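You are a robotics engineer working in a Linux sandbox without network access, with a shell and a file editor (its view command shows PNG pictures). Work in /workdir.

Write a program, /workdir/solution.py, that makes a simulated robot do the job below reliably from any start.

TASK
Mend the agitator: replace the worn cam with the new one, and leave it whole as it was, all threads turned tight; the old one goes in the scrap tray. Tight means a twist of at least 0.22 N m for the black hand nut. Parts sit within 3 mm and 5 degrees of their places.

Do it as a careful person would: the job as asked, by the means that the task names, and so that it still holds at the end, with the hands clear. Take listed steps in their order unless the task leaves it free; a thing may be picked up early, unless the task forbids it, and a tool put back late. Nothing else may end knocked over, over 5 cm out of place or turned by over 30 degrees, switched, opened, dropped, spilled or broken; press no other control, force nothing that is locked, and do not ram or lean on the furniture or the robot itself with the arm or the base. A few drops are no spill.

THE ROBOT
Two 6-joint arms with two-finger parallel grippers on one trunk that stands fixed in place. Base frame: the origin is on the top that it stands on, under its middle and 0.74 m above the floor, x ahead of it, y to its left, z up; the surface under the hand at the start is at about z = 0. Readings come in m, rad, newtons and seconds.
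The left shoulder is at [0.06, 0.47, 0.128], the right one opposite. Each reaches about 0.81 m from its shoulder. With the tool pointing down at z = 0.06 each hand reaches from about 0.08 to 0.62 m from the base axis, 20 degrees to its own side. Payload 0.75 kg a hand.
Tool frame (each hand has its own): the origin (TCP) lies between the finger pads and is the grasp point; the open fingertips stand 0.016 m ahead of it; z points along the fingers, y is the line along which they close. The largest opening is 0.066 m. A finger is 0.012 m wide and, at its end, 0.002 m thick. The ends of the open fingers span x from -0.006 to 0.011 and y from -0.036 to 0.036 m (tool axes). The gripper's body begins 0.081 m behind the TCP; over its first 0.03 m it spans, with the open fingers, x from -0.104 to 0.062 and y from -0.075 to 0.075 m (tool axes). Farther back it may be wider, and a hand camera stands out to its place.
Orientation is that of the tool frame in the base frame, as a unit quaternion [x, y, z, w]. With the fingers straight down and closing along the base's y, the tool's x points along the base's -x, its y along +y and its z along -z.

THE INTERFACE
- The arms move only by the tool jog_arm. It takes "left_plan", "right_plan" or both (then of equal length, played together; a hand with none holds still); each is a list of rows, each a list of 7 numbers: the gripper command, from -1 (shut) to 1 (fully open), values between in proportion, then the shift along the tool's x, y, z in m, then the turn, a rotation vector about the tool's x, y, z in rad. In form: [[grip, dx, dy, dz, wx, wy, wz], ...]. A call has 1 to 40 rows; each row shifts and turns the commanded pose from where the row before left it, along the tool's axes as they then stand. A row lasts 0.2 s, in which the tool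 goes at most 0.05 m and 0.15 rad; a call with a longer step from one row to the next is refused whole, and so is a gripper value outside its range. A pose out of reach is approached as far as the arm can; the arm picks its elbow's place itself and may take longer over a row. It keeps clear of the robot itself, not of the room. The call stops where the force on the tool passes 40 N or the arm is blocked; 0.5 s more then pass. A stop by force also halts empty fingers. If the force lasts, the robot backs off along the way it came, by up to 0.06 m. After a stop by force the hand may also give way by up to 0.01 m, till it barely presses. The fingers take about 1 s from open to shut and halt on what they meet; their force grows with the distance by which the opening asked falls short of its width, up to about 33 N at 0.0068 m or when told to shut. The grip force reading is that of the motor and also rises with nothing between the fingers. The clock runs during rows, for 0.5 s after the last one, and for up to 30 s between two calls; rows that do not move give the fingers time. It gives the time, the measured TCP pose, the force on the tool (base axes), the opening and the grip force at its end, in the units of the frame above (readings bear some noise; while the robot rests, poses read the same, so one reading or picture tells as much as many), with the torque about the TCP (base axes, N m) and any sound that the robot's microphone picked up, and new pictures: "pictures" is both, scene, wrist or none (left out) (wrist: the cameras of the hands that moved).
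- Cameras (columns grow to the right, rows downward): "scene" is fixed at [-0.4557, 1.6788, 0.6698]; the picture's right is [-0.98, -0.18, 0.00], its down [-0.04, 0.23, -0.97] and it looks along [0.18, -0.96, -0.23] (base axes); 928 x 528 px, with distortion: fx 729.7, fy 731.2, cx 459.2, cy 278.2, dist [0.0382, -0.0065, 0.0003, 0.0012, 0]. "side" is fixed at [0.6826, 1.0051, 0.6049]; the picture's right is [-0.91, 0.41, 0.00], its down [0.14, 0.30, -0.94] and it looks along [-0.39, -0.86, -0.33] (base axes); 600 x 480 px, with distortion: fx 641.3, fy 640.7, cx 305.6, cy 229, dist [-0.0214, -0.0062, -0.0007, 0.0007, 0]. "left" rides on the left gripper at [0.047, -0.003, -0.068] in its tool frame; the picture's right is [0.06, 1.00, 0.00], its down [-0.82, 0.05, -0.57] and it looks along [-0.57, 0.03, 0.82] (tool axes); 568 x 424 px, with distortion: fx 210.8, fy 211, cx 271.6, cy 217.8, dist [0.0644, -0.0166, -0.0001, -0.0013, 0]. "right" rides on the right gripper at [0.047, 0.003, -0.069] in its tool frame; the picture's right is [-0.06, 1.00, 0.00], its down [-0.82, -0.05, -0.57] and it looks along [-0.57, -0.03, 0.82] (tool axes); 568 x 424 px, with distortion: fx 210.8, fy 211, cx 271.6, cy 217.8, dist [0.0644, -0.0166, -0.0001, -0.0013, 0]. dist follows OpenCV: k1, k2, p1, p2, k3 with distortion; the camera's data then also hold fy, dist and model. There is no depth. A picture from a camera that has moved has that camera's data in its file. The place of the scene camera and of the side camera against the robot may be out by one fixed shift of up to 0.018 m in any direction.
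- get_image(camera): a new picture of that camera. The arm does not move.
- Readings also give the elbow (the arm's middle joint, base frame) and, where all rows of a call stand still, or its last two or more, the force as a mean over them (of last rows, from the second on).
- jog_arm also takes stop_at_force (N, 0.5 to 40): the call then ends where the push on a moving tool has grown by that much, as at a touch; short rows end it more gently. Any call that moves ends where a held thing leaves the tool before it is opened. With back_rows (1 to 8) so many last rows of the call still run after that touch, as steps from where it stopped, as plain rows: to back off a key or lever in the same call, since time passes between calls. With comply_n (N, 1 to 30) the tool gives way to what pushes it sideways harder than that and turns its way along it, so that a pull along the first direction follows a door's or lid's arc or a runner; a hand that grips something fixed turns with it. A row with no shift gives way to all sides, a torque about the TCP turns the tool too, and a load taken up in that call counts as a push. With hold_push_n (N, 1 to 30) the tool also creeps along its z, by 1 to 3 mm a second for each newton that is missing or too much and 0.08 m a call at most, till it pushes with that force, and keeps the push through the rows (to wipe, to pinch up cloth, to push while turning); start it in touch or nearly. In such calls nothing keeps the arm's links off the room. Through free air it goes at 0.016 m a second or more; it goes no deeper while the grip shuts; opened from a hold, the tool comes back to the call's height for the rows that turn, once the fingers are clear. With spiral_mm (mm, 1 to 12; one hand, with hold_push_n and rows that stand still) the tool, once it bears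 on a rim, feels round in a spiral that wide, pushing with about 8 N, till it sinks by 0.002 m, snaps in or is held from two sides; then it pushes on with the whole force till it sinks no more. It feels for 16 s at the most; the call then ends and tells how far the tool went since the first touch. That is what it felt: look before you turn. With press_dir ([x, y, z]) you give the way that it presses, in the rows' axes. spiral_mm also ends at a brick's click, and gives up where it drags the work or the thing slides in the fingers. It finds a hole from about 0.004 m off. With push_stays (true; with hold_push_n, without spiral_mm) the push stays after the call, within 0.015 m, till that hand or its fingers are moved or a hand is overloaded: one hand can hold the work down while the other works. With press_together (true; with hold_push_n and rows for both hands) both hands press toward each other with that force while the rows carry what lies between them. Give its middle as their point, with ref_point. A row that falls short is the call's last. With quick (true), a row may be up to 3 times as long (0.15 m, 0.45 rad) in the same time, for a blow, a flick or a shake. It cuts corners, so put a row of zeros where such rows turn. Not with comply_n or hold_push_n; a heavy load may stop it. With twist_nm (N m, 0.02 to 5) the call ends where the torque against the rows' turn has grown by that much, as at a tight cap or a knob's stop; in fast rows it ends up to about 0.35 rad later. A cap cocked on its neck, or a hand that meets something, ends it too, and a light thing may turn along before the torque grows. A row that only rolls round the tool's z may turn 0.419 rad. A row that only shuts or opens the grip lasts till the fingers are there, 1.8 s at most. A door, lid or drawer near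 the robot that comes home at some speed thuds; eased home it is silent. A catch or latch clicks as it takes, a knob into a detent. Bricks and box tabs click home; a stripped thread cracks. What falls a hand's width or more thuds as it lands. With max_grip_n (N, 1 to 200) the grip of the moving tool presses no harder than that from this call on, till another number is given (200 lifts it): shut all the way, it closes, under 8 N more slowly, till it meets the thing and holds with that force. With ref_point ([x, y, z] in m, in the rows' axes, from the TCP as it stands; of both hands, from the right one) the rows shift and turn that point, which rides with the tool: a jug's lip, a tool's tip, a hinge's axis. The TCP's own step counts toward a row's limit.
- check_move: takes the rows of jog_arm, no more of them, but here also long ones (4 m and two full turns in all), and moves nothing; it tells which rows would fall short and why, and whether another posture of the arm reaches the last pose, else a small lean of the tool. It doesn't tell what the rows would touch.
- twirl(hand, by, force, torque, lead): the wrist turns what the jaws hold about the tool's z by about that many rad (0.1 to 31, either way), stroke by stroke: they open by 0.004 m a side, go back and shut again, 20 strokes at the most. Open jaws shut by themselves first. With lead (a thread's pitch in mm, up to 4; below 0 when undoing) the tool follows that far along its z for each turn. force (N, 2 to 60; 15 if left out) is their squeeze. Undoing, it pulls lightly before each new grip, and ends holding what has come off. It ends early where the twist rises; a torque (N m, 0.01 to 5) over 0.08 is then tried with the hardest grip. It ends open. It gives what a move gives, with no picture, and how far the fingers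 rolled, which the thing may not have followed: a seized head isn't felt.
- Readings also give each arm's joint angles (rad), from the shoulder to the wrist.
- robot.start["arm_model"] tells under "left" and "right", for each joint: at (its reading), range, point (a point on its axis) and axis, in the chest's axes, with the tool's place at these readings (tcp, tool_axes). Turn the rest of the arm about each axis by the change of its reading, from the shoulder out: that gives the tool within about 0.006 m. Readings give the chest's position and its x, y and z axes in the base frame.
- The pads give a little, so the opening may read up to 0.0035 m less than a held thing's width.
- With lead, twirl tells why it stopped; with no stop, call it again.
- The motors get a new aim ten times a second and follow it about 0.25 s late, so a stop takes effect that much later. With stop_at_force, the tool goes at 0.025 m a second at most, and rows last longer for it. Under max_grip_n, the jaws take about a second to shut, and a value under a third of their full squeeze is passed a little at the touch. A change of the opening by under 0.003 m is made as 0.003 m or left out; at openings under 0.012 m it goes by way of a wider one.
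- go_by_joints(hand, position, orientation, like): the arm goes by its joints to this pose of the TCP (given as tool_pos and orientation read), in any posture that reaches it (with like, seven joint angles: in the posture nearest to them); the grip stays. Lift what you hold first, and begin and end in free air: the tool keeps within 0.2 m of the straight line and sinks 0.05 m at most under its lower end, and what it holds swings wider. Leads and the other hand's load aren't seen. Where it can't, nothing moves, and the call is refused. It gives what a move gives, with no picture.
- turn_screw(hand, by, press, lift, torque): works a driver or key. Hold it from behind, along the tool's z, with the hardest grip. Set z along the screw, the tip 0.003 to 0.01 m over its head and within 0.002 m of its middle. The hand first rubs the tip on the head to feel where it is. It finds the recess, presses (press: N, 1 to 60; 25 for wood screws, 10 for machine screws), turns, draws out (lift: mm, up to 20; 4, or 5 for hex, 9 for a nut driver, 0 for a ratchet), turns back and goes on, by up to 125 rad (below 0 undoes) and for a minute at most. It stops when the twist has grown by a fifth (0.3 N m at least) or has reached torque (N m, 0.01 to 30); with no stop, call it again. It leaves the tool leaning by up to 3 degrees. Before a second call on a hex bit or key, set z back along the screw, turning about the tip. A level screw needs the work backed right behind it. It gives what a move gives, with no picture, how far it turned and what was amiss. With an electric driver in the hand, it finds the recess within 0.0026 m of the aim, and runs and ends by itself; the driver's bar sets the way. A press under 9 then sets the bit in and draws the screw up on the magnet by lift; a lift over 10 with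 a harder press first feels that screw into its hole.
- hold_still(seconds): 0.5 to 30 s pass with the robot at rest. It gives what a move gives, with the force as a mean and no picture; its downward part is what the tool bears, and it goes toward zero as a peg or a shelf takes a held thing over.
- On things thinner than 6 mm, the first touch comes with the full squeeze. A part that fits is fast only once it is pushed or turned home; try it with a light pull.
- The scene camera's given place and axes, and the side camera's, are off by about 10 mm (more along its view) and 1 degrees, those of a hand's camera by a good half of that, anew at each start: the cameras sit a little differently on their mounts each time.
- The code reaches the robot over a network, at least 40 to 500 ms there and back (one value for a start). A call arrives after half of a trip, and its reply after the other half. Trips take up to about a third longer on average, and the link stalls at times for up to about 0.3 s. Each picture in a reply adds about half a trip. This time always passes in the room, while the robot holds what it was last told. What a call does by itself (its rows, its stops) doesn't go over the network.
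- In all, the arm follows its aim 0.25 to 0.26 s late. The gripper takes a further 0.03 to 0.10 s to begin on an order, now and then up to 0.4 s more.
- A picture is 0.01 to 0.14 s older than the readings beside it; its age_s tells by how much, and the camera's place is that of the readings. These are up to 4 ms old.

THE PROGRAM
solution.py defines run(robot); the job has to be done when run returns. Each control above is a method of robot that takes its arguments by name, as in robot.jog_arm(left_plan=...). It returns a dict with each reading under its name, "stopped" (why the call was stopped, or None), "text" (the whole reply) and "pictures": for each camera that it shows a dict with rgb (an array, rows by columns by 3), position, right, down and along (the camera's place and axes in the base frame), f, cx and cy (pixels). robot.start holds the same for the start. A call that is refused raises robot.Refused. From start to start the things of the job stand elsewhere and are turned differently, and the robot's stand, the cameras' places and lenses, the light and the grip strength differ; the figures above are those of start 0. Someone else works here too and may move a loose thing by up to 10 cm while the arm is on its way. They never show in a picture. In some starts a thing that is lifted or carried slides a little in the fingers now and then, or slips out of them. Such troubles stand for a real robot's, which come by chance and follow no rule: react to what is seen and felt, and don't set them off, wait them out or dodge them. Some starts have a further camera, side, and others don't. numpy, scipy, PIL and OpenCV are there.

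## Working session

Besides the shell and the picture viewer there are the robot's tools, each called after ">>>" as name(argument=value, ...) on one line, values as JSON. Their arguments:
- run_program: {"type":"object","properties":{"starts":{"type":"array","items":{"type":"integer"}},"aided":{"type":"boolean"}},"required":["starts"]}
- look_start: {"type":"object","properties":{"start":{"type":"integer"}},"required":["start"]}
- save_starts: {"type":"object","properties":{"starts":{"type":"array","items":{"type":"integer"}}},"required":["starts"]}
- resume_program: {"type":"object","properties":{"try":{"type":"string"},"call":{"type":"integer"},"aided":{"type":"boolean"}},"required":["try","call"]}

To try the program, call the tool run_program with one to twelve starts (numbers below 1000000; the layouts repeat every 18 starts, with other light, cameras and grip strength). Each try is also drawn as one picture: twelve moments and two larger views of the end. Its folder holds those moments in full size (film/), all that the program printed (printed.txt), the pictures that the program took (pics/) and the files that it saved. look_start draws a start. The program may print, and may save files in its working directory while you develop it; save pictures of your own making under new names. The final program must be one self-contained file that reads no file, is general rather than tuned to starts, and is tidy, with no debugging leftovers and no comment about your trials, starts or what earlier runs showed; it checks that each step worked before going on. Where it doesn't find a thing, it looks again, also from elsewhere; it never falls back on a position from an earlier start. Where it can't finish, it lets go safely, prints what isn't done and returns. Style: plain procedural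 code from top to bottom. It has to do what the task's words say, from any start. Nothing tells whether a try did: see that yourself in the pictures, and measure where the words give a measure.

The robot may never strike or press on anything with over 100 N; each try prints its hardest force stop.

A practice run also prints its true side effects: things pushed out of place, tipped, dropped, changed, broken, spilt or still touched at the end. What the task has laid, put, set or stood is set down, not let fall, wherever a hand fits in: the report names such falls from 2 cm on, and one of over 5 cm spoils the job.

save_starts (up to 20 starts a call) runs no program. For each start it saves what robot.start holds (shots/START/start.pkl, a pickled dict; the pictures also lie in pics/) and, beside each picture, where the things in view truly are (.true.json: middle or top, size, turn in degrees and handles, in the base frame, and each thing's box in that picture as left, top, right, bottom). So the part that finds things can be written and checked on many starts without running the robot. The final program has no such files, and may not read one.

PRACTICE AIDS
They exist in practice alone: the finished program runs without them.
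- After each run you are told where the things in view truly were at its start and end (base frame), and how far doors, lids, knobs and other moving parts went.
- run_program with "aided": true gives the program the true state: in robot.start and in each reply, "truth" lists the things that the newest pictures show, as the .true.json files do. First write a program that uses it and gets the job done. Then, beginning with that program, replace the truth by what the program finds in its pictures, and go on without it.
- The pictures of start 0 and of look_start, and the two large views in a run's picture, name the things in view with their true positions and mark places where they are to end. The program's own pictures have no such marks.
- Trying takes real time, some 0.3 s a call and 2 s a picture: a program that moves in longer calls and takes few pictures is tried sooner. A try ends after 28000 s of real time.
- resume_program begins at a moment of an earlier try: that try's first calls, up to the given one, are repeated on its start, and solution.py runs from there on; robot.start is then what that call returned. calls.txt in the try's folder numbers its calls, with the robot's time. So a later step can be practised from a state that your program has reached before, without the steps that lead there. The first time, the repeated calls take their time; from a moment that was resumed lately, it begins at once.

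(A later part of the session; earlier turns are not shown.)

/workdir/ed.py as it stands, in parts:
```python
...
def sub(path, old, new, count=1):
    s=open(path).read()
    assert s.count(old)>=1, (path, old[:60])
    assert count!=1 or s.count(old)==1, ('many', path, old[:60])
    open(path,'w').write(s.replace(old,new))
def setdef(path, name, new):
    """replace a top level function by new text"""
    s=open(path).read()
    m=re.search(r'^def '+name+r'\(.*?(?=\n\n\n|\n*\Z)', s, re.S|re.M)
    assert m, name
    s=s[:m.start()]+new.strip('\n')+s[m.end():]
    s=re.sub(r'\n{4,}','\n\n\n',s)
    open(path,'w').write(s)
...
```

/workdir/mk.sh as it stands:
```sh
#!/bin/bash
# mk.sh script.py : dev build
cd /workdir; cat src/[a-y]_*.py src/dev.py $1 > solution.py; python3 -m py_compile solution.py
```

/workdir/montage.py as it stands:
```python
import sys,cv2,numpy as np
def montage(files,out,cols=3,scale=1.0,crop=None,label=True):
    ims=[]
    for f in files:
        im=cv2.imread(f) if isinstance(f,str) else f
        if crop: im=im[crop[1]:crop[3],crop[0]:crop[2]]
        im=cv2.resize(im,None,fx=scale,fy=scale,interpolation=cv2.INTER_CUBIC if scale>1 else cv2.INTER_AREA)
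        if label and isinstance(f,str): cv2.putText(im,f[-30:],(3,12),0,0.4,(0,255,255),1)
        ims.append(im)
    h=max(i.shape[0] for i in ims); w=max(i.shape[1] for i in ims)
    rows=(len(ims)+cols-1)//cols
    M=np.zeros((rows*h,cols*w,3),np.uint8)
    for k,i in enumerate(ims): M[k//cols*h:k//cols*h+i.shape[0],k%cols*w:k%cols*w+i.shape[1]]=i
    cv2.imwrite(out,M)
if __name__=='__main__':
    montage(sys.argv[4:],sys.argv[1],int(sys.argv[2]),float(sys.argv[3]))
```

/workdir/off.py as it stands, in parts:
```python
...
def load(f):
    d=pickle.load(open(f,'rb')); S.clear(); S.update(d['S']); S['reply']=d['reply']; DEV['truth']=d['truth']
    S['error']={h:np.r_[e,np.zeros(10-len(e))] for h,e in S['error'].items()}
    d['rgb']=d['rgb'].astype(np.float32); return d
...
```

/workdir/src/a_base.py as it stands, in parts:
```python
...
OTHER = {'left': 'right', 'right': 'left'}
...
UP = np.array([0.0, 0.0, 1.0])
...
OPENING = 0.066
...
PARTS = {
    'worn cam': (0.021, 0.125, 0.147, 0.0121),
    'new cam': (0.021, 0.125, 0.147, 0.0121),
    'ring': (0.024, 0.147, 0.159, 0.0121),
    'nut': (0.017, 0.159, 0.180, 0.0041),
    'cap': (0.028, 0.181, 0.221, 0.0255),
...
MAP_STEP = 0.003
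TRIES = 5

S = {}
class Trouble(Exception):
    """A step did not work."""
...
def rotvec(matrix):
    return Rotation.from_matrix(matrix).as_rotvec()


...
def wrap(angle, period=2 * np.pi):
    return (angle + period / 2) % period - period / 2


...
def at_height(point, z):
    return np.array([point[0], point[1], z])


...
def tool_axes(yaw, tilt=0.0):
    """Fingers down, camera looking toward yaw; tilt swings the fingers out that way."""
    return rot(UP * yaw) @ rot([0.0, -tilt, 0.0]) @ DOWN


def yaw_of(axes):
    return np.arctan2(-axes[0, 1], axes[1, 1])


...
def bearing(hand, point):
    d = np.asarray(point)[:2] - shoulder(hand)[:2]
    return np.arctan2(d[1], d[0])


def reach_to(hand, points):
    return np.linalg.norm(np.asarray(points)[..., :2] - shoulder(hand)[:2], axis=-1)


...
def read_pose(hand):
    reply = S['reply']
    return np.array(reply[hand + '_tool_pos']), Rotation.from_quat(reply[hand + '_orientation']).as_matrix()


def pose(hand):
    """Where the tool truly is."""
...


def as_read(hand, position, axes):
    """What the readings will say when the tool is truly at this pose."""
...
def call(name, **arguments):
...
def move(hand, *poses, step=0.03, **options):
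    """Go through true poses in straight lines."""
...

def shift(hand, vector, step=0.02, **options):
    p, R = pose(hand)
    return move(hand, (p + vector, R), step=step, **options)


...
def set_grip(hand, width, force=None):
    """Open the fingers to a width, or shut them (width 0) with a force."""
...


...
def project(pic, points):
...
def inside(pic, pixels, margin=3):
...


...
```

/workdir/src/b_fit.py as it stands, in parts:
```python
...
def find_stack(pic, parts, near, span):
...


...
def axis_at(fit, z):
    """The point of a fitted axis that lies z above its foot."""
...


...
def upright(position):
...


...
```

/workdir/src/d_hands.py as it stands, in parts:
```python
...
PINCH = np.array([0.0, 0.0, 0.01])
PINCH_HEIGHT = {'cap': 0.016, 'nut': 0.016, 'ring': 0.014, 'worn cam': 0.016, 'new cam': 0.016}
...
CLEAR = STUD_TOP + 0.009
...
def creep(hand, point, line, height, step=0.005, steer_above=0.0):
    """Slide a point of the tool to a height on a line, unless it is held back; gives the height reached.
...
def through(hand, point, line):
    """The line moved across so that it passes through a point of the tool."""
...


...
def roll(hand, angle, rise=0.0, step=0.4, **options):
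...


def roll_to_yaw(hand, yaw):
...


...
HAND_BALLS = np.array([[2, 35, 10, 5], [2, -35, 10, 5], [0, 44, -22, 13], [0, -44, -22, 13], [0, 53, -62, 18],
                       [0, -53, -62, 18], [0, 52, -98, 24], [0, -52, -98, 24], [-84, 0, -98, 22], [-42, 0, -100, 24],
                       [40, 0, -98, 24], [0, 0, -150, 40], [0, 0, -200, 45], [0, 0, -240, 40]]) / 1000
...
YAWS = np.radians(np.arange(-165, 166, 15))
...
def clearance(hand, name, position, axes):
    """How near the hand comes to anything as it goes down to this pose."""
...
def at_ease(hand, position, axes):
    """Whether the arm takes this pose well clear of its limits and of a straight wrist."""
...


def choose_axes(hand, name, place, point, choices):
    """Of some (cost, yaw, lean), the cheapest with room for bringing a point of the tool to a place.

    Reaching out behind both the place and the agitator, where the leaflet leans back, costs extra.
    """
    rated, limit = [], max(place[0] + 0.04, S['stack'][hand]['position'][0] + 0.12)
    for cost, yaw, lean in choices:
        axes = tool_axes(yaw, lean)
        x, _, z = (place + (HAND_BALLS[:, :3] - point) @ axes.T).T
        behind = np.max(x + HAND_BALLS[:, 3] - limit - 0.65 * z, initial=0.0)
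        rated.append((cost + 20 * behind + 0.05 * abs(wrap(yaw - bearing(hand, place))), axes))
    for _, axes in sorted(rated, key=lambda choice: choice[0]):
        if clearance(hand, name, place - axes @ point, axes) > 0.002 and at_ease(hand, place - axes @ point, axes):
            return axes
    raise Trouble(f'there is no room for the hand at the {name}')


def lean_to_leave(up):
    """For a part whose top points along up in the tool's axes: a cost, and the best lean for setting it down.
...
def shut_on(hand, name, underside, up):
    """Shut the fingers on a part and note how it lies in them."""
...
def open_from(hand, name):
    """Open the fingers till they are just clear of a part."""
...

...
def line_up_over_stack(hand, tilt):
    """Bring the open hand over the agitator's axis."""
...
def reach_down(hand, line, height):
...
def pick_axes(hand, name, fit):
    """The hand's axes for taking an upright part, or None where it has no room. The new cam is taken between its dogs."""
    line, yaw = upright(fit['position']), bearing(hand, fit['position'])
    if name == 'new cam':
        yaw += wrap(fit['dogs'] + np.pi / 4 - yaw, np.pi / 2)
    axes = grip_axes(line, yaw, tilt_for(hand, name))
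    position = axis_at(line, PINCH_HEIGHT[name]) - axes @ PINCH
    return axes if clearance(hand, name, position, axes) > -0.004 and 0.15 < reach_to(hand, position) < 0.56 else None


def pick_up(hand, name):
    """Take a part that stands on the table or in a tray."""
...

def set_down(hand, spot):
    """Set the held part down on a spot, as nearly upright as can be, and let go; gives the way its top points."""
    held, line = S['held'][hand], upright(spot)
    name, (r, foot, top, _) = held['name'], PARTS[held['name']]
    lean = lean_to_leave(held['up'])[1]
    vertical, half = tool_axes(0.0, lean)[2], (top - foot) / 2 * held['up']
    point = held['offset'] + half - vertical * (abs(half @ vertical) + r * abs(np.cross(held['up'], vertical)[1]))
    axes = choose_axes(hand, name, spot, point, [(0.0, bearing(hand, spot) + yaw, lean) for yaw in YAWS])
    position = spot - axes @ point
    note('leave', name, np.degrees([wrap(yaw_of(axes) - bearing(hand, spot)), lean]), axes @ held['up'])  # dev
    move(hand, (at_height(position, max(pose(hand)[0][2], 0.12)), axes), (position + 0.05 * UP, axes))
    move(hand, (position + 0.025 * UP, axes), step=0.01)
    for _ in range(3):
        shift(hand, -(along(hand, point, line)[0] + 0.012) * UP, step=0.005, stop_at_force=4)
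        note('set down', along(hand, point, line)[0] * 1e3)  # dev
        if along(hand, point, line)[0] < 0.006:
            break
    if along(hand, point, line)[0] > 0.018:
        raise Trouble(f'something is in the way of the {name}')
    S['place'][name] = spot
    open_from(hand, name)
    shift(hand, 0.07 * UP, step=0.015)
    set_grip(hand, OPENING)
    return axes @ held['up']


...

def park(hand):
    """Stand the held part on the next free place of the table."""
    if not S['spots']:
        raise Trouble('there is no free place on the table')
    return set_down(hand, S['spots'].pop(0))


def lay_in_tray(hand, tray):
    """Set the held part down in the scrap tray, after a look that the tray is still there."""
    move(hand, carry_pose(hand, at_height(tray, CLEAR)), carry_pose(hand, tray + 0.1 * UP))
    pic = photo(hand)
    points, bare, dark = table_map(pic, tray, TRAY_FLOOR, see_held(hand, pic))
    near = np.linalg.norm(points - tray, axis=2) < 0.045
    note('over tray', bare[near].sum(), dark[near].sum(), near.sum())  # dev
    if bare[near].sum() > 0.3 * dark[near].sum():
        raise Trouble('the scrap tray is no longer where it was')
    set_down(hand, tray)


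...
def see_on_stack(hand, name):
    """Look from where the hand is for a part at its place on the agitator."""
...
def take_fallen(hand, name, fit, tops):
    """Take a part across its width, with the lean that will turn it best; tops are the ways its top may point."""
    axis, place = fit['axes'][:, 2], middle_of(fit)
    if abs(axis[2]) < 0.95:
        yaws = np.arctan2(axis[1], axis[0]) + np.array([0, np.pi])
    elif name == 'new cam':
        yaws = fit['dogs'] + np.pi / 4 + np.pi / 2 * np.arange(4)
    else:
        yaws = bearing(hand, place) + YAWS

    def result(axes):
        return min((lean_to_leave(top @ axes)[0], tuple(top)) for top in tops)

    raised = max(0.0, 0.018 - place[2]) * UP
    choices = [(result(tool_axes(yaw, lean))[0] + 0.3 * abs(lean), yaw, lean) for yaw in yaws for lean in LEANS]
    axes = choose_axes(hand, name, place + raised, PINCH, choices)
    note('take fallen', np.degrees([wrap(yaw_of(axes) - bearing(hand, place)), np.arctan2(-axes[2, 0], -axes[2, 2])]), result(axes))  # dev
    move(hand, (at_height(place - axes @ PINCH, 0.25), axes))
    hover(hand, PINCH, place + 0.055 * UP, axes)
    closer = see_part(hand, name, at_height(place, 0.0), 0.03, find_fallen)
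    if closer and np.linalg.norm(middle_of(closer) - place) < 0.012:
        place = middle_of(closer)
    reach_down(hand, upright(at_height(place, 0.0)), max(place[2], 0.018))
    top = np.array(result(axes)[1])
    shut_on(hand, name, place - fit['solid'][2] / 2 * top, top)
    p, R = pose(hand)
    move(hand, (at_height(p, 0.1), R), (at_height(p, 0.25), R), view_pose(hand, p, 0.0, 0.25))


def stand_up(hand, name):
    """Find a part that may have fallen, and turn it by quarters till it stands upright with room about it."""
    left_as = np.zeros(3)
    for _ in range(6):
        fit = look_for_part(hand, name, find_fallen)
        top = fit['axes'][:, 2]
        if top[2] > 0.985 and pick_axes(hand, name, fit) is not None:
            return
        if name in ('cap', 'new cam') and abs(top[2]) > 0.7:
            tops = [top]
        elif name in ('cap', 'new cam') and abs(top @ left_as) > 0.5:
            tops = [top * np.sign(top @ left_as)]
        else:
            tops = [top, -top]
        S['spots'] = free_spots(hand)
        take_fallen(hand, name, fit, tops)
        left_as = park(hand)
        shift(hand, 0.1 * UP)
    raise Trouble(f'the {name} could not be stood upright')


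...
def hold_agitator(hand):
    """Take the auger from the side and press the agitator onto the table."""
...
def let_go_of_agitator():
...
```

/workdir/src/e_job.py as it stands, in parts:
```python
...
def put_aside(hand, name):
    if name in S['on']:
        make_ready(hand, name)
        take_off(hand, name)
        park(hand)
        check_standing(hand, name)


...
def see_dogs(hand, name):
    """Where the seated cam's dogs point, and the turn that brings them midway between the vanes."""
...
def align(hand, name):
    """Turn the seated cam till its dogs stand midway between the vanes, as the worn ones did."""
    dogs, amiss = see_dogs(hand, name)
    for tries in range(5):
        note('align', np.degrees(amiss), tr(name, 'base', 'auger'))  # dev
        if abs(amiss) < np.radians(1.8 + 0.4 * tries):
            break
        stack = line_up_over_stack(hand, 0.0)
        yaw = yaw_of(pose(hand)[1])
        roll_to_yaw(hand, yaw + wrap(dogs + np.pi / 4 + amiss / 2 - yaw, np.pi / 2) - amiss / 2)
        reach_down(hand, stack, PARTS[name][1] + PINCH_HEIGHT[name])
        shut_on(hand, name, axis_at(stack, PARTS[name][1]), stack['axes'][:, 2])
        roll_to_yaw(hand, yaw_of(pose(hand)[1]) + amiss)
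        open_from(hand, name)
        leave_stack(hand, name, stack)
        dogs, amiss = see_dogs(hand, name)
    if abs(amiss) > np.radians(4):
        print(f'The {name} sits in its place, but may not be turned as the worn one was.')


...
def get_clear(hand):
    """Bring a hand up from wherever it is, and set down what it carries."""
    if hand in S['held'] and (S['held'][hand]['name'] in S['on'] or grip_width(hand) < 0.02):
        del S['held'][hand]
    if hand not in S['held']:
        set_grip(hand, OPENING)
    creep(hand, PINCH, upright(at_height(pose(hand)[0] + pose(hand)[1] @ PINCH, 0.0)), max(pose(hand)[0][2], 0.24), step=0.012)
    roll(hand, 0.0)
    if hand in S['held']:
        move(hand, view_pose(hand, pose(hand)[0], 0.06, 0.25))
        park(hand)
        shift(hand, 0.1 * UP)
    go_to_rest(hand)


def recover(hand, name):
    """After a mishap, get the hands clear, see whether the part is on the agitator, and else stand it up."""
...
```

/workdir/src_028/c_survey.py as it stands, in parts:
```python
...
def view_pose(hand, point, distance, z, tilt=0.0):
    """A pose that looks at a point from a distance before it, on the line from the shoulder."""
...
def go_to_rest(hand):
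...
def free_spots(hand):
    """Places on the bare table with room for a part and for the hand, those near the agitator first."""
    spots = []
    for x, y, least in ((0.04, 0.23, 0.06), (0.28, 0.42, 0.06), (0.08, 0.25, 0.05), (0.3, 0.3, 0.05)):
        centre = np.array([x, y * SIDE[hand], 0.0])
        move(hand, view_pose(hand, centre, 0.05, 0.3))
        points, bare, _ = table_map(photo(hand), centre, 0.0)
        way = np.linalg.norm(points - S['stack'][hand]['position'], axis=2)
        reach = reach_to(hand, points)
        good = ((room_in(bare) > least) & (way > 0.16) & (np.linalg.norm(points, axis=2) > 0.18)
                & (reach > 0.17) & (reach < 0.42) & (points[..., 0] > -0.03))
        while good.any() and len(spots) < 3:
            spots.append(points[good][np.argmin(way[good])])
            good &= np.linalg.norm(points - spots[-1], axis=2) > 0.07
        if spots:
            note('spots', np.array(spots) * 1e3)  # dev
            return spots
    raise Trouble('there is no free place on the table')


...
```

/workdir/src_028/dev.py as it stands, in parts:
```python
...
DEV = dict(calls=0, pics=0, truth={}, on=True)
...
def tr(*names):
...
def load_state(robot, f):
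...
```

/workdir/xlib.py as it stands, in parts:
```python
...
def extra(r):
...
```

```bash
cd /workdir && cut -c1-700 runs/030_start113/dbg.txt; sed 's/^[^ ]* [^ ]* [^ ]* [^ ]* //' runs/030_start113/texts.txt | sed 's/[0-9.]\+/N/g' | sort | uniq -c | sort -rn | cut -c1-500 | head
```

```text
[1 2s] {'stopped': None, 'text': "right hand would fall short: row 2 (row 2: the arm would meet the robot's body; short by 0.096 m and 0.0 rad; no clear posture reaches the last pose from here)", 'right hand would fall short': "row 2 (row 2: the arm would meet the robot's body; short by 0.096 m and 0.0 rad; no clear posture reaches the last pose from here)", 'truth': [{'name': 'agitator base', 'centre': [0.18, -0.115, 0.096], 'size': [0.18, 0.18, 0.192], 'yaw': -80.0, 'tilt': 0, 'foot_top_z': [0.0, 0.192]}, {'name': 'agitator auger', 'centre': [0.18, -0.115, 0.09], 'size': [0.052, 0.049, 0.07], 'yaw': -80.0, 'tilt': 0, 'foot_top_z': [0.055, 0.125]}, {'name': 'new cam', 'centre': [0.245, 0.23
[1 2s] {'stopped': None, 'text': "right hand would fall short: row 2 (row 2: the arm would meet the robot's body; short by 0.09 m and 0.0 rad; no clear posture reaches the last pose from here)", 'right hand would fall short': "row 2 (row 2: the arm would meet the robot's body; short by 0.09 m and 0.0 rad; no clear posture reaches the last pose from here)", 'truth': [{'name': 'agitator base', 'centre': [0.18, -0.115, 0.096], 'size': [0.18, 0.18, 0.192], 'yaw': -80.0, 'tilt': 0, 'foot_top_z': [0.0, 0.192]}, {'name': 'agitator auger', 'centre': [0.18, -0.115, 0.09], 'size': [0.052, 0.049, 0.07], 'yaw': -80.0, 'tilt': 0, 'foot_top_z': [0.055, 0.125]}, {'name': 'new cam', 'centre': [0.245, 0.235,
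[1 2s] 0.100 20 .XXXXX. XXXXXXX .X...X. ....... 
[1 2s] 0.100 60 .XXXXX. XXXXXXX .X...X. ....... 
[1 2s] 0.100 100 .XXXXX. XXXXXXX .X...X. ....... 
[1 2s] 0.120 20 .XXXXX. XXXXXXX .X...X. ....... 
[1 2s] 0.120 60 .XXXXX. XXXXXXX .X...X. ....... 
[1 2s] 0.120 100 .XXXXX. XXXXXXX .X...X. ....... 
[1 2s] 0.140 20 .XXoXX. XXXoXXX XX...XX ....... 
[1 2s] 0.140 60 .XXoXX. XXXoXXX XX...XX ....... 
[1 2s] 0.140 100 .XXoXX. XXXoXXX XX...XX ....... 
[1 2s] 0.160 20 .XoooX. XXXoXXX oXX.XXo .X...X. 
[1 2s] 0.160 60 .XoooX. XXXoXXX oXX.XXo .X...X. 
[1 2s] 0.160 100 .XoooX. XXXoXXX oXX.XXX .X...X. 
[1 2s] 0.180 20 XoooooX ooooooo ooX.Xoo .oX.Xo. 
[1 2s] 0.180 60 XoooooX ooooooo ooX.Xoo .oX.Xo. 
[1 2s] 0.180 100 XoooooX ooooooX oXX.XoX .oX.Xo. 
[1 2s] 0.220 20 ooooooo ooooooo ooo.ooo .o...o. 
[1 2s] 0.220 60 ooooooo ooooooo ooo.ooo .o...o. 
[1 2s] 0.220 100 ooooooX ooooooX ooo.ooX .o...o. 
    137 'every row is in reach'
    106 "right hand would fall short: row N (row N: the arm would meet the robot's body; short by N m and N rad; no clear posture reaches the last pose from here)"
     26 "right hand would fall short: row N (row N: the arm would meet the robot's body; short by N m and N rad; no clear posture reaches the last pose from here; it does with the tool turned by [-N, N, N] rad about the base axes)"
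     20 "right hand would fall short: row N (row N: the arm would meet the robot's body; short by N m and N rad; no clear posture reaches the last pose from here; it does with the tool turned by [-N, -N, N] rad about the base axes)"
     10 "right hand would fall short: row N (row N: the arm would meet the robot's body; short by N m and N rad; no clear posture reaches the last pose from here; it does with the tool turned by [-N, N, -N] rad about the base axes)"
      9 "right hand would fall short: row N (row N: the arm would meet the robot's body; short by N m and N rad; no clear posture reaches the last pose from here; it does with the tool turned by [-N, -N, -N] rad about the base axes)"
      7 'right hand would fall short: row N, N (row N: joint N at its end (N is at the shoulder); short by N m and N rad; another posture of the arm reaches the last pose)'
      6 "right hand would fall short: row N, N (row N: the arm would meet the robot's body; short by N m and N rad; no clear posture reaches the last pose from here)"
      2 'right hand would fall short: row N, N (row N: joint N at its end (N is at the shoulder); short by N m and N rad; no clear posture reaches the last pose from here; it does with the tool turned by [-N, -N, N] rad about the base axes)'
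      2 'right hand would fall short: row N, N (row N: joint N at its end (N is at the shoulder); short by N m and N rad; no clear posture reaches the last pose from here)'
```

```bash
cd /workdir; grep -l "out of reach" runs/02[5-9]*/dbg.txt | wc -l; grep -h "out of reach" runs/02[5-9]*/dbg.txt | sed 's/^\[[^]]*\]//' | sed 's/[0-9.]\+/N/g' | cut -c1-220 | sort | uniq -c | sort -rn | head; grep -B2 "out of reach" runs/02[689]*/dbg.txt | grep -v 029_start113 | cut -c1-200 | head -40; cat off.py | head -60; cat t31.py; cat index.py
```

```text
9
     40     >> jog_arm {} ['left hand out of reach, approached as far as the arm can: row N (row N: the arm is stretched; short by N m and N rad)']
     23     >> jog_arm {} ['left hand out of reach, approached as far as the arm can: row N (row N: joint N, N at its end (N is at the shoulder); short by N m and N rad)']
     10     >> jog_arm {} ["right hand out of reach, approached as far as the arm can: row N (row N: the arm can't take that pose from this posture; short by N m and N rad)"]
      4     >> jog_arm {} ["right hand out of reach, approached as far as the arm can: row N (row N: the arm would meet the robot's body; short by N m and N rad)"]
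      3     >> jog_arm {'stop_at_force': N} ["right hand out of reach, approached as far as the arm can: row N (row N: the arm would meet the robot's body; short by N m and N rad)"]
      2     >> jog_arm {} ["right hand out of reach, approached as far as the arm can: row N (row N: the arm can't take that pose from this posture; short by N m and N rad)", 'head pan, tilt: [-N, N]']
      1     >> jog_arm {} ["left hand out of reach, approached as far as the arm can: row N (row N: the arm would meet the robot's body; short by N m and N rad)"]
      1     >> jog_arm {} ["left hand out of reach, approached as far as the arm can: row N (row N: the arm can't take that pose from this posture; short by N m and N rad)"]
runs/026_start59/dbg.txt-[243 341s] shut left [241.66 242.6   26.6 ] z [ 19.32 -15.88] yaw -38.391 F [0.0, -2.0, 0.7] Tz 0.030 w 41.000 22.600 new cam:[245, 235, 16] y-90 t0 | base:[182, -118, 96] y-7
runs/026_start59/dbg.txt-[245 342s] held new cam [-12.05   0.76  50.11] [-56.59   0.6 ] 0.770 57 [25.19 43.82 23.48]
runs/026_start59/dbg.txt:[246 346s]    >> jog_arm {} ["left hand out of reach, approached as far as the arm can: row 7 (row 7: the arm would meet the robot's body; short by 0.008 m and 0.14 rad)"]
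--
runs/026_start59/dbg.txt-[247 346s] stack left (array([ 194.21, -131.3 ,    0.14]), array([-0.06,  0.03]), np.float64(0.97), 30) base:[182, -118, 96] y-79 t0
runs/026_start59/dbg.txt-[247 346s] line up 103.403 [ -53.48 -364.14    0.11] 10.771
runs/026_start59/dbg.txt:[248 350s]    >> jog_arm {} ['left hand out of reach, approached as far as the arm can: row 12 (row 12: joint 4, 6 at its end (1 is at the shoulder); short by 0.01 m and 0.035
runs/026_start59/dbg.txt-[248 350s]      settle [  5.61 -15.03  21.19] [-5.01 -0.45 -1.33]
runs/026_start59/dbg.txt:[249 351s]    >> jog_arm {} ['left hand out of reach, approached as far as the arm can: row 2 (row 2: joint 4, 6 at its end (1 is at the shoulder); short by 0.017 m and 0.07 r
runs/026_start59/dbg.txt-[249 351s]      settle [ 6.76 -0.77 -0.12] [-2.74 -0.13 -0.74]
runs/026_start59/dbg.txt:[250 352s]    >> jog_arm {} ['left hand out of reach, approached as far as the arm can: row 2 (row 2: joint 4, 6 at its end (1 is at the shoulder); short by 0.007 m and 0.052 
runs/026_start59/dbg.txt-[250 352s]      settle [  8.54   6.53 -18.32] [-1.13 -0.1  -0.38]
runs/026_start59/dbg.txt:[251 353s]    >> jog_arm {} ['left hand out of reach, approached as far as the arm can: row 2 (row 2: joint 4, 6 at its end (1 is at the shoulder); short by 0.004 m and 0.052 
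--
runs/026_start59/dbg.txt-[252 353s] stack left None base:[182, -118, 96] y-79 t0
runs/026_start59/dbg.txt-[252 353s] line up 225.281 [11.19 -0.22  0.01] 1.005
runs/026_start59/dbg.txt:[253 355s]    >> jog_arm {} ['left hand out of reach, approached as far as the arm can: row 2 (row 2: joint 4, 6 at its end (1 is at the shoulder); short by 0.01 m and 0.017 r
runs/026_start59/dbg.txt-[253 355s]      settle [  9.69  -0.08 -17.93] [-0.91  0.47 -0.59]
runs/026_start59/dbg.txt:[254 356s]    >> jog_arm {} ['left hand out of reach, approached as far as the arm can: row 2 (row 2: joint 4, 6 at its end (1 is at the shoulder); short by 0.005 m and 0.07 r
runs/026_start59/dbg.txt-[254 356s]      settle [ 10.4   -0.06 -15.44] [-1.54  0.44 -0.3 ]
runs/026_start59/dbg.txt:[255 357s]    >> jog_arm {} ['left hand out of reach, approached as far as the arm can: row 2 (row 2: joint 4, 6 at its end (1 is at the shoulder); short by 0.007 m and 0.07 r
runs/026_start59/dbg.txt-[255 357s]      settle [ 10.2    2.24 -20.59] [-0.9   0.33 -0.26]
runs/026_start59/dbg.txt:[256 358s]    >> jog_arm {} ['left hand out of reach, approached as far as the arm can: row 2 (row 2: joint 4, 6 at its end (1 is at the shoulder); short by 0.004 m and 0.07 r
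--
runs/026_start59/dbg.txt-[257 358s] stack left None base:[182, -118, 96] y-79 t0
runs/026_start59/dbg.txt-[257 358s] line up 225.297 [8.98 3.86 0.01] 1.438
runs/026_start59/dbg.txt:[258 360s]    >> jog_arm {} ['left hand out of reach, approached as far as the arm can: row 2 (row 2: joint 4, 6 at its end (1 is at the shoulder); short by 0.02 m and 0.017 r
runs/026_start59/dbg.txt-[258 360s]      settle [  8.03   5.9  -15.88] [-1.27 -0.05 -0.74]
runs/026_start59/dbg.txt:[259 361s]    >> jog_arm {} ['left hand out of reach, approached as far as the arm can: row 2 (row 2: joint 4, 6 at its end (1 is at the shoulder); short by 0.006 m and 0.052 
runs/026_start59/dbg.txt-[259 361s]      settle [  8.24   5.87 -14.89] [-1.54  0.26 -0.6 ]
runs/026_start59/dbg.txt:[260 362s]    >> jog_arm {} ['left hand out of reach, approached as far as the arm can: row 2 (row 2: joint 4, 6 at its end (1 is at the shoulder); short by 0.006 m and 0.07 r
runs/026_start59/dbg.txt-[260 362s]      settle [  7.91   5.3  -12.69] [-2.13 -0.1  -0.66]
runs/026_start59/dbg.txt:[261 363s]    >> jog_arm {} ['left hand out of reach, approached as far as the arm can: row 2 (row 2: joint 4, 6 at its end (1 is at the shoulder); short by 0.008 m and 0.07 r
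--
runs/026_start59/dbg.txt-[262 363s] stack left None base:[182, -118, 96] y-79 t0
runs/026_start59/dbg.txt-[262 363s] line up 218.799 [8.76 4.67 0.01] 0.716
runs/026_start59/dbg.txt:[263 365s]    >> jog_arm {} ['left hand out of reach, approached as far as the arm can: row 2 (row 2: joint 4, 6 at its end (1 is at the shoulder); short by 0.009 m and 0.017 
runs/026_start59/dbg.txt-[263 365s]      settle [  8.75   1.93 -12.05] [-0.87  0.19 -0.58]
runs/026_start59/dbg.txt:[264 366s]    >> jog_arm {} ['left hand out of reach, approached as far as the arm can: row 2 (row 2: joint 4, 6 at its end (1 is at the shoulder); short by 0.008 m and 0.052 
runs/026_start59/dbg.txt-[264 366s]      settle [ 8.47  1.06 -7.07] [-2.27 -0.14 -0.62]
import glob,sys,os
src=''.join(open(f).read() for f in sorted(glob.glob('/workdir/src/[a-y]_*.py')))+open('/workdir/src/dev.py').read()
exec(compile(src,'src','exec'))
DEV['offline']=True
from montage import montage
def load(f):
    d=pickle.load(open(f,'rb')); S.clear(); S.update(d['S']); S['reply']=d['reply']; DEV['truth']=d['truth']
    S['error']={h:np.r_[e,np.zeros(10-len(e))] for h,e in S['error'].items()}
    d['rgb']=d['rgb'].astype(np.float32); return d
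def draw(pic,sets,scale=3,box=None,half=90):
    im=cv2.resize(np.clip(pic['rgb'],0,255).astype(np.uint8)[...,::-1],None,fx=scale,fy=scale,interpolation=cv2.INTER_CUBIC).copy()
    cols=[(0,0,255),(0,255,0),(255,255,0),(0,255,255),(255,0,255)]
    for k,px in enumerate(sets):
        for u,v in px: cv2.circle(im,(int((u+.5)*scale*4),int((v+.5)*scale*4)),5,cols[k%5],-1,cv2.LINE_AA,2)
    if box is not None:
        im=cv2.copyMakeBorder(im,*(4*[half*scale]),cv2.BORDER_CONSTANT)
        u,v=(np.clip(box,0,[567,423])*scale).astype(int); im=im[v:v+2*half*scale,u:u+2*half*scale]
    return im
exec(open('off.py').read())
note=lambda *a: None
dev_fit=lambda *a: None
idx=pickle.load(open('index.pkl','rb'))
rows=[]
for f,d in sorted(idx.items()):
    if d['on']==['new cam'] and not d['held'] and f[5:8]>=(sys.argv+['023'])[1]:
        pic=load(f); h=pic['hand']; c=axis_at(S['stack'][h],.09)
        if S['held'] or abs(pic['tool'][0][2]-.243)>.012 or not (inside(pic,project(pic,c),40) and .058<np.linalg.norm((pic['eye']-c)[:2])<.16): continue
        st=find_stack(pic,['new cam'],S['stack'][h]['position'],.03)
        if not st: print('no stack',f); continue
        look_at_stack=lambda h: st; photo=lambda h: pic
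        dogs,amiss=see_dogs(h,'new cam')
        t=DEV['truth']; by,cy=np.radians([t['agitator base']['yaw'],t['new cam']['yaw']])
        rows.append(np.degrees(wrap(amiss-(by-cy),np.pi/2)))
e=np.array(rows); print(len(e),e.mean(),e.std(),np.abs(e).max())
import glob,pickle,os
idx=pickle.load(open('index.pkl','rb')) if os.path.exists('index.pkl') else {}
for f in sorted(glob.glob('runs/0[2-9]*_start*/p[0-9]*.pkl')):
    if f not in idx and f[5:8]>='023':
        d=pickle.load(open(f,'rb')); h=d['hand']
        idx[f]=dict(hand=h,calls=d['calls'],on=d['S'].get('on'),held=d['S']['held'].get(h))
pickle.dump(idx,open('index.pkl','wb')); print(len(idx))
```

```bash
cd /workdir && python3 index.py && cat > t35.py <<'EOF'
exec(open('off.py').read())
note=lambda *a: None
dev_fit=lambda *a: None
idx=pickle.load(open('index.pkl','rb'))
rows={True:[],False:[]}
for f,d in sorted(idx.items()):
    if d['on']==['new cam'] and not d['held'] and f[5:8]>='025':
        pic=load(f); h=pic['hand']; c=axis_at(S['stack'][h],.09)
        if S['held'] or abs(pic['tool'][0][2]-.243)>.012 or not (inside(pic,project(pic,c),40) and .058<np.linalg.norm((pic['eye']-c)[:2])<.16): continue
        st=find_stack(pic,['new cam'],S['stack'][h]['position'],.03)
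        if not st: print('no stack',f); continue
        look_at_stack=lambda h: st; photo=lambda h: pic
        try: dogs,amiss=see_dogs(h,'new cam')
        except Trouble: print('trouble',f); continue
        t=DEV['truth']; by,cy,ay=np.radians([t['agitator base']['yaw'],t['new cam']['yaw'],t['agitator auger']['yaw']])
        e=np.degrees(wrap(amiss-(by-cy),np.pi/2))
        rows[bool(S['holding'])].append(e)
        if S['holding'] and f[5:8]>='028': print(f,'%.1f'%e,'true amiss %.0f'%np.degrees(wrap(by-cy,np.pi/2)),'auger %.0f'%np.degrees(ay-by))
for k,e in rows.items():
    e=np.array(e); print(k,len(e),e.mean(),e.std(),np.abs(e).max())
EOF
python3 t35.py; for s in 121 123 124; do echo $s; grep -E "=====|align|new cam:|auger:" runs/029_start$s/dbg.txt | sed -n '/===== align/,$p' | cut -c1-40,100-330 | head -12; done
```

```text
4958
runs/028_start100/p057.pkl -1.5 true amiss 1 auger 0
runs/028_start101/p053.pkl 0.5 true amiss 0 auger 0
runs/028_start85/p053.pkl -1.5 true amiss 0 auger 0
runs/028_start88/p057.pkl 0.5 true amiss -1 auger 0
runs/028_start89/p054.pkl -1.0 true amiss 2 auger -1
runs/028_start90/p054.pkl 1.0 true amiss 2 auger -1
runs/028_start92/p053.pkl 0.0 true amiss 1 auger -1
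runs/028_start93/p065.pkl -2.5 true amiss 1 auger 1
runs/028_start94/p065.pkl 0.5 true amiss 2 auger 1
runs/028_start95/p080.pkl 0.5 true amiss 0 auger 0
runs/028_start97/p061.pkl -3.0 true amiss 2 auger 2
runs/029_start109/p054.pkl 1.5 true amiss 0 auger 2
runs/029_start112/p055.pkl 0.5 true amiss -2 auger 2
runs/029_start114/p053.pkl 1.5 true amiss -2 auger 0
runs/029_start115/p056.pkl -3.0 true amiss 1 auger 2
trouble runs/029_start115/p064.pkl
trouble runs/029_start115/p065.pkl
trouble runs/029_start115/p076.pkl
trouble runs/029_start115/p077.pkl
trouble runs/029_start115/p087.pkl
trouble runs/029_start115/p088.pkl
trouble runs/029_start115/p097.pkl
trouble runs/029_start115/p098.pkl
runs/029_start116/p056.pkl 0.5 true amiss 0 auger 0
runs/029_start117/p054.pkl -0.5 true amiss 1 auger 0
runs/029_start120/p053.pkl 0.5 true amiss -2 auger 4
runs/029_start121/p053.pkl -1.0 true amiss 0 auger 1
runs/029_start124/p058.pkl 0.5 true amiss 7 auger 0
runs/029_start131/p053.pkl 1.5 true amiss 3 auger -3
True 41 -0.13414634146341514 1.2784536688758912 2.9999999999999916
False 123 0.146341463414634 1.0889909316685753 2.9999999999999916
121
[289 442s] ===== align left new cam
[292 445s] align 29.500 new cam:[260, 2929, 90] y-88 t0
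[313 472s] shut left [270.3   25.36 149.0 w 40.300 22.300 new cam:[260, 29, 136] y-116 t0 | base:[260, 28, 96] y-88 t0
[326 486s] seated new cam [ 0.14 -0.97 -base:[260, 29, 96] y-88 t0
[329 488s] align 1.000 new cam:[260, 28,, 90] y-88 t0
[330 493s] ===== mount left ring
[401 595s] ===== mount left nut
[501 780s] ===== mount left cap
123
[298 453s] ===== align right new cam
[301 456s] align -17.000 new cam:[235, -35, -31, 90] y-139 t0
[322 482s] shut right [245.82 -35.04 147 40.600 23.100 new cam:[234, -31, 136] y-127 t0 | base:[234, -31, 96] y-139 t0
[334 494s] seated new cam [ 0.13  0.83 -| base:[234, -31, 96] y-139 t0
[337 496s] align 4.000 new cam:[235, -30, -31, 90] y-139 t0
[358 521s] shut right [245.45 -35.52 146 w 40.600 23.300 new cam:[234, -31, 136] y-148 t0 | base:[234, -31, 96] y-139 t0
[371 534s] seated new cam [-0.67 -0.03 -| base:[234, -31, 96] y-139 t0
[374 536s] align 5.000 new cam:[234, -31, -31, 90] y-139 t0
[396 564s] shut right [245.33 -32.83 149 40.300 25.100 new cam:[234, -31, 136] y-143 t0 | base:[234, -31, 96] y-139 t0
[409 577s] seated new cam [-0.61 -0.48 -| base:[234, -31, 96] y-139 t0
[412 578s] align -2.000 new cam:[234, -34, -32, 90] y-139 t0
[413 583s] ===== mount right ring
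124
[294 436s] ===== align left new cam
[297 439s] align 15.500 new cam:[209, 7,, 90] y-108 t0
[318 464s] shut left [202.62   5.61 147. w 40.600 22.900 new cam:[208, 7, 136] y-126 t0 | base:[208, 7, 96] y-108 t0
[330 476s] seated new cam [ 0.55 -0.32 -base:[208, 7, 96] y-108 t0
[333 478s] align 2.500 new cam:[209, 7,  90] y-108 t0
[354 504s] shut left [203.19   4.54 151. w 40.700 23.400 new cam:[209, 7, 136] y-111 t0 | base:[208, 7, 96] y-108 t0
[366 516s] seated new cam [-0.23  1.37 -base:[208, 7, 96] y-108 t0
[369 518s] align -0.500 new cam:[208, 8,, 90] y-108 t0
[370 522s] ===== mount left ring
[435 613s] ===== mount left nut
[539 798s] ===== mount left cap
```

```bash
cd /workdir && sed -n '/===== mount right ring/,/===== mount right nut/p' runs/029_start123/dbg.txt | tail -32 | cut -c1-200; python3 - <<'EOF'
import pickle,glob
for s in (121,123,124):
    last=None
    for f in sorted(glob.glob(f'runs/029_start{s}/p*.pkl'))[40:]:
        d=pickle.load(open(f,'rb')); t=d['truth']
        k=tuple(t[n]['yaw'] for n in('agitator base','agitator auger','new cam','thrust ring'))
        if k!=last: print(s,f[-8:],d['calls'],d['S']['on'],d['S']['holding'],k)
        last=k
EOF
```

```text
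[448 638s] line up 202.602 [33.43 72.64 -0.01] 1.607
[449 640s]      settle [-1.25 -1.66 -1.11] [ 0.34 -0.42  0.33]
[450 642s]      settle [ 2.49 -4.94  5.38] [ 0.48 -0.47  0.31]
[451 644s]      settle [-1.07  0.06 -0.6 ] [-0.06  0.01 -0.27]
[452 644s] held ring [-0.64  0.24 21.8 ] [ 0.66 -0.21] 0.797 98 [130.1  131.99 131.46]
[452 644s] stack right (array([247.79, -36.28,   0.76]), array([-0.05, -0.1 ]), np.float64(0.66), 93) base:[236, -34, 96] y-139 t0
[452 644s] line up 202.830 [-0.92 -0.44 -0.  ] 0.890
[455 648s]      creep 200.3 [1.89 0.24] lag 2.4 [1.34 0.23] Fz 1.500
[456 650s]      creep 194.1 [-0.02  0.27] lag 0.0 [1.82 0.14] Fz 2.100
[457 650s]      creep 188.5 [0.   0.14] lag 0.0 [1.91 0.2 ] Fz 1.900
[458 652s]      creep 183.2 [-0.16 -0.63] lag 0.0 [1.88 0.45] Fz 1.900
[459 653s]      creep 177.6 [-1.11 -0.65] lag 0.0 [2.04 0.41] Fz 2.600
[460 654s]      creep 173.9 [-0.63 -0.32] lag 0.0 [1.69 0.32] Fz 1.400
[461 655s]      creep 167.5 [-1.41 -0.14] lag 0.0 [1.59 0.25] Fz 1.200
[462 656s]      creep 163.2 [-0.3  -0.08] lag 0.0 [1.24 0.14] Fz 1.900
[463 657s]      creep 161.1 [0.   0.12] lag 0.0 [1.24 0.14] Fz 1.800
[464 658s]      creep 158.9 [0.26 0.23] lag 0.0 [1.24 0.14] Fz 1.200
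[465 659s]      creep 156.6 [0.51 0.14] lag 0.0 [1.08 0.17] Fz 2.300
[466 660s]      creep 152.4 [-0.38  0.04] lag 0.0 [1.34 0.21] Fz 1.200
[467 661s]      creep 150.2 [-0.26  0.25] lag 0.0 [1.24 0.14] Fz 1.600
[468 662s]      creep 148.2 [-0.04  0.26] lag 0.0 [1.24 0.14] Fz 1.500
[469 663s]      creep 147.6 [0.3  0.26] lag 2.4 [0.92 0.2 ] Fz 4.100
[470 664s]      creep 147.4 [0.18 0.27] lag 5.1 [0.35 0.23] Fz 5.300
[470 664s] put on ring 147.383 ring:[236, -34, 153] y-142 t0 | base:[236, -35, 96] y-139 t0
[472 666s]      creep 166.5 [-1.59 -0.15] lag 0.0 [1.25 0.14] Fz -2.900
[473 667s]      creep 176.8 [-1.27  0.04] lag 0.0 [1.09 0.17] Fz -2.400
[474 668s]      creep 191.0 [-0.07  0.4 ] lag 0.0 [0.67 0.17] Fz -2.200
[475 669s]      creep 208.2 [0.5  0.29] lag 0.0 [0.07 0.04] Fz -2.300
[476 670s]      creep 211.4 [0.76 0.06] lag 0.0 [-0.09  0.08] Fz -3.600
[477 672s]      creep 213.7 [ 0.06 -0.71] lag 0.0 [0.39 0.4 ] Fz -3.300
[480 674s] seated ring [ 0.33 -0.21  0.33] [ 0.13 -0.57] 0.642 ring:[236, -34, 153] y-142 t0 | base:[236, -35, 96] y-139 t0
[481 678s] ===== mount right nut
121 p041.pkl 247 [] None (-88.0, -88.0, -114.0, -113.0)
121 p042.pkl 251 [] None (-88.0, -88.0, -115.0, -113.0)
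121 p048.pkl 326 ['new cam'] None (-88.0, -88.0, -88.0, -113.0)
121 p052.pkl 344 ['new cam'] right (-87.0, -86.0, -87.0, -113.0)
121 p058.pkl 366 ['new cam'] right (-87.0, -86.0, -87.0, -88.0)
121 p059.pkl 370 ['new cam'] right (-87.0, -86.0, -85.0, -88.0)
121 p063.pkl 405 ['new cam', 'ring'] right (-87.0, -86.0, -84.0, -88.0)
121 p070.pkl 500 ['new cam', 'ring', 'nut'] right (-88.0, -86.0, -84.0, -88.0)
121 p084.pkl 567 ['new cam', 'ring', 'nut'] right (-87.0, -85.0, -84.0, -88.0)
121 p088.pkl 578 ['new cam', 'ring', 'nut'] right (-87.0, -85.0, -84.0, -87.0)
121 p093.pkl 621 ['new cam', 'ring', 'nut', 'cap'] right (-87.0, -85.0, -83.0, -87.0)
123 p041.pkl 253 [] None (-139.0, -139.0, -90.0, -124.0)
123 p042.pkl 255 [] None (-139.0, -139.0, -123.0, -124.0)
123 p049.pkl 334 ['new cam'] None (-139.0, -139.0, -143.0, -124.0)
123 p054.pkl 371 ['new cam'] None (-139.0, -139.0, -144.0, -124.0)
123 p059.pkl 409 ['new cam'] None (-139.0, -139.0, -138.0, -124.0)
123 p063.pkl 427 ['new cam'] left (-139.0, -137.0, -136.0, -124.0)
123 p069.pkl 448 ['new cam'] left (-139.0, -137.0, -136.0, -141.0)
123 p070.pkl 452 ['new cam'] left (-139.0, -137.0, -136.0, -142.0)
123 p071.pkl 480 ['new cam', 'ring'] left (-139.0, -137.0, -131.0, -142.0)
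124 p041.pkl 252 [] None (-108.0, -108.0, -123.0, -123.0)
124 p048.pkl 330 ['new cam'] None (-108.0, -108.0, -111.0, -123.0)
124 p053.pkl 366 ['new cam'] None (-108.0, -108.0, -108.0, -123.0)
124 p057.pkl 384 ['new cam'] right (-108.0, -108.0, -115.0, -123.0)
124 p062.pkl 402 ['new cam'] right (-108.0, -109.0, -115.0, -123.0)
124 p063.pkl 404 ['new cam'] right (-108.0, -109.0, -115.0, -109.0)
124 p074.pkl 538 ['new cam', 'ring', 'nut'] right (-109.0, -109.0, -115.0, -109.0)
```

```bash
cd /workdir && rm -rf src_029 && cp -r src src_029 && cat ed.py && cat > /tmp/e1.py <<'EOF'
exec(open('/workdir/ed.py').read())
sub(A,'TRIES = 5','TRIES = 8')
sub(A,'''def shift(hand, vector, step=0.02, **options):''','''def gets_down_to(hand, position, axes):
    """Whether the arm can come down to a true pose without meeting the robot's own body."""
    (p0, R0), (p, R) = read_pose(hand), as_read(hand, position, axes)
    above = at_height(p, max(p0[2], p[2] + 0.05))
    rows = [np.r_[(above - p0) @ R0, rotvec(R0.T @ R)], np.r_[(p - above) @ R, 0, 0, 0]]
    plan = [[S['grip'][hand], *row.tolist()] for row in rows]
    return 'fall short' not in call('check_move', **{hand + '_plan': plan})['text']


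def shift(hand, vector, step=0.02, **options):''')
setdef(D,'choose_axes','''def choose_axes(hand, name, place, point, choices):
    """Of some (cost, yaw, lean), the cheapest with room for bringing a point of the tool to a place, or None.

    Reaching out behind both the place and the agitator, where the leaflet leans back, costs extra.
    """
    rated, limit = [], max(place[0] + 0.04, S['stack'][hand]['position'][0] + 0.12)
    for cost, yaw, lean in choices:
        axes = tool_axes(yaw, lean)
        x, _, z = (place + (HAND_BALLS[:, :3] - point) @ axes.T).T
        behind = np.max(x + HAND_BALLS[:, 3] - limit - 0.65 * z, initial=0.0)
        rated.append((cost + 20 * behind + 0.05 * abs(wrap(yaw - bearing(hand, place))), axes))
    for _, axes in sorted(rated, key=lambda choice: choice[0]):
        position = place - axes @ point
        if (clearance(hand, name, position, axes) > 0.002 and at_ease(hand, position, axes)
                and gets_down_to(hand, position, axes)):
            return axes
    return None
''')
sub(D,'''def set_down(hand, spot):
    """Set the held part down on a spot, as nearly upright as can be, and let go; gives the way its top points."""
    held, line = S['held'][hand], upright(spot)
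''','''def set_down(hand, spots):
    """Set the held part down, as nearly upright as can be, on the first spot with room; gives the way its top points."""
    held, axes = S['held'][hand], None
''')
sub(D,'''    axes = choose_axes(hand, name, spot, point, [(0.0, bearing(hand, spot) + yaw, lean) for yaw in YAWS])
    position = spot - axes @ point
''','''    while axes is None:
        if not spots:
            raise Trouble(f'there is no room to set the {name} down')
        spot = spots.pop(0)
        axes = choose_axes(hand, name, spot, point, [(0.0, bearing(hand, spot) + yaw, lean) for yaw in YAWS])
    position, line = spot - axes @ point, upright(spot)
''')
sub(D,'''def park(hand):
    """Stand the held part on the next free place of the table."""
    if not S['spots']:
        raise Trouble('there is no free place on the table')
    return set_down(hand, S['spots'].pop(0))


''','')
sub(D,'    set_down(hand, tray)','    set_down(hand, [tray])')
sub(D,'left_as = park(hand)',"left_as = set_down(hand, S['spots'])")
sub(E,'        park(hand)\n',"        set_down(hand, S['spots'])\n",2)
sub(D,'''    axes = choose_axes(hand, name, place + raised, PINCH, choices)
''','''    axes = choose_axes(hand, name, place + raised, PINCH, choices)
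    if axes is None:
        raise Trouble(f'there is no room for the hand at the {name}')
''')
setdef(D,'leave_stack','''def sits(hand, name, slack):
    """Whether the part is seen on the agitator, at most that far above its seat."""
    stack, fit = S['stack'][hand], see_on_stack(hand, name)
    note('seated', name, fit and ((fit['position'] - axis_at(stack, PARTS[name][1])) * 1e3, np.degrees(fit['axes'][:2, 2]), fit['share']), tr(name, 'base'))  # dev
    return fit and (fit['position'] - stack['position']) @ stack['axes'][:, 2] < PARTS[name][1] + slack


def leave_stack(hand, name, stack):
    """Draw the hand off a part and check that it sits in its place, in doubt also from the side."""
    creep(hand, PINCH, through(hand, PINCH, stack), max(CLEAR + 0.013, PARTS[name][2] + 0.017), step=0.012)
    roll(hand, 0.0)
    set_grip(hand, OPENING)
    if not sits(hand, name, 0.002):
        look_at_stack(hand)
        if not sits(hand, name, 0.003):
            raise Trouble(f'the {name} does not sit in its place')
''')
sub(C,'''            spots.append(points[good][np.argmin(way[good])])
''','''            spots.append(points[good][np.argmin((way + 3 * np.maximum(0.22 - reach, 0))[good])])
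''')
sub(C,'''for the hand, those near the agitator first."""''','''for the hand: near the agitator, off the arm's foot."""''')
setdef(E,'align','''def turn_cam(hand, name, dogs, by):
    """Take the seated cam between its dogs and turn it."""
    stack = line_up_over_stack(hand, 0.0)
    yaw = yaw_of(pose(hand)[1])
    roll_to_yaw(hand, yaw + wrap(dogs + np.pi / 4 + by / 2 - yaw, np.pi / 2) - by / 2)
    reach_down(hand, stack, PARTS[name][1] + PINCH_HEIGHT[name])
    shut_on(hand, name, axis_at(stack, PARTS[name][1]), stack['axes'][:, 2])
    roll_to_yaw(hand, yaw_of(pose(hand)[1]) + by)
    open_from(hand, name)
    leave_stack(hand, name, stack)


def align(hand, name):
    """Turn the cam till its dogs stand midway between the vanes, as the worn ones did, and stay so under the helping hand."""
    for tries in range(7):
        dogs, amiss = see_dogs(hand, name)
        note('align', np.degrees(amiss), S['holding'], tr(name, 'base', 'auger'))  # dev
        if abs(amiss) > np.radians(4.5 if S['holding'] else 1.8 + 0.4 * tries):
            let_go_of_agitator()
            turn_cam(hand, name, dogs, amiss)
        elif S['holding']:
            return
        else:
            go_to_rest(hand)
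            hold_agitator(OTHER[hand])
    print(f'The {name} sits in its place, but may not be turned as the worn one was.')
''')
EOF
python3 /tmp/e1.py && diff -r src_029 src | grep -c '^[<>]' ; grep -n "park\b" src/*.py
```

```text
import re,sys
def sub(path, old, new, count=1):
    s=open(path).read()
    assert s.count(old)>=1, (path, old[:60])
    assert count!=1 or s.count(old)==1, ('many', path, old[:60])
    open(path,'w').write(s.replace(old,new))
def setdef(path, name, new):
    """replace a top level function by new text"""
    s=open(path).read()
    m=re.search(r'^def '+name+r'\(.*?(?=\n\n\n|\n*\Z)', s, re.S|re.M)
    assert m, name
    s=s[:m.start()]+new.strip('\n')+s[m.end():]
    s=re.sub(r'\n{4,}','\n\n\n',s)
    open(path,'w').write(s)
A,B,C,D,E=('/workdir/src/'+f for f in ('a_base.py','b_fit.py','c_survey.py','d_hands.py','e_job.py'))
113
```

```bash
cd /workdir && cat > /tmp/e2.py <<'EOF'
exec(open('/workdir/ed.py').read())
sub(E,'''        move(hand, view_pose(hand, pose(hand)[0], 0.06, 0.25))
        set_down(hand, S['spots'])''','''        move(hand, view_pose(hand, pose(hand)[0], 0.06, 0.25))
        set_down(hand, S['spots'] or free_spots(hand))''')
sub(D,'''    return axes if clearance(hand, name, position, axes) > -0.004 and 0.15 < reach_to(hand, position) < 0.56 else None
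''','''    roomy = clearance(hand, name, position, axes) > -0.004 and 0.15 < reach_to(hand, position) < 0.56
    return axes if roomy and gets_down_to(hand, position, axes) else None
''')
EOF
python3 /tmp/e2.py; ls runs/029_start113/*.pkl | grep -v '/p[0-9]'; cat > r1.py <<'EOF'
def run(robot):
    load_state(robot, '/workdir/runs/029_start113/trouble_192.pkl')
    try:
        recover('right', 'nut')
        note('OK', tr('nut'))
        pick_up('right', 'nut')
        set_down('right', S['spots'])
    except Trouble:
        note('GAVE UP', traceback.format_exc()[-900:])
EOF
./mk.sh r1.py
```

```text
runs/029_start113/state_24.pkl
runs/029_start113/state_67.pkl
runs/029_start113/trouble_127.pkl
runs/029_start113/trouble_177.pkl
runs/029_start113/trouble_192.pkl
runs/029_start113/trouble_217.pkl
runs/029_start113/trouble_257.pkl
```

>>> resume_program(try="029_start113", call=192, aided=true)

```text
start 113: the program ran to its end; ended at 325 s after 25 calls; force stops 0; side effects: none; picture: runs/031_start113/film.png
truly, at the start (base frame, m): agitator base middle [0.18, -0.115, 0.096], turned -80.0 degrees; agitator auger middle [0.18, -0.115, 0.09], turned -80.0 degrees; new cam middle [0.245, 0.235, 0.016], turned -90.0 degrees; thrust ring middle [0.18, -0.115, 0.153], turned -80.0 degrees; black hand nut middle [0.18, -0.115, 0.169], turned -80.0 degrees; blue softener cap middle [0.18, -0.115, 0.201], turned -80.0 degrees; worn cam middle [0.18, -0.115, 0.136], turned -80.0 degrees; scrap tray top [0.263, -0.328, 0.005], turned -93.0 degrees; scrap tray middle [0.263, -0.328, 0.015], turned -93.0 degrees; spares tray middle [0.265, 0.19, 0.007], turned -90.0 degrees
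truly, at the end (base frame, m): agitator base middle [0.18, -0.118, 0.096], turned -80.0 degrees; agitator auger middle [0.18, -0.118, 0.09], turned -80.0 degrees; new cam middle [0.245, 0.235, 0.016], turned -90.0 degrees; thrust ring middle [0.18, -0.118, 0.153], turned -81.0 degrees; black hand nut middle [0.073, -0.338, 0.011], turned 144.0 degrees; blue softener cap middle [0.047, -0.204, 0.02], turned -57.0 degrees; worn cam middle [0.18, -0.118, 0.136], turned -81.0 degrees; scrap tray top [0.263, -0.328, 0.005], turned -93.0 degrees; scrap tray middle [0.263, -0.328, 0.015], turned -93.0 degrees; spares tray middle [0.265, 0.19, 0.007], turned -90.0 degrees
```

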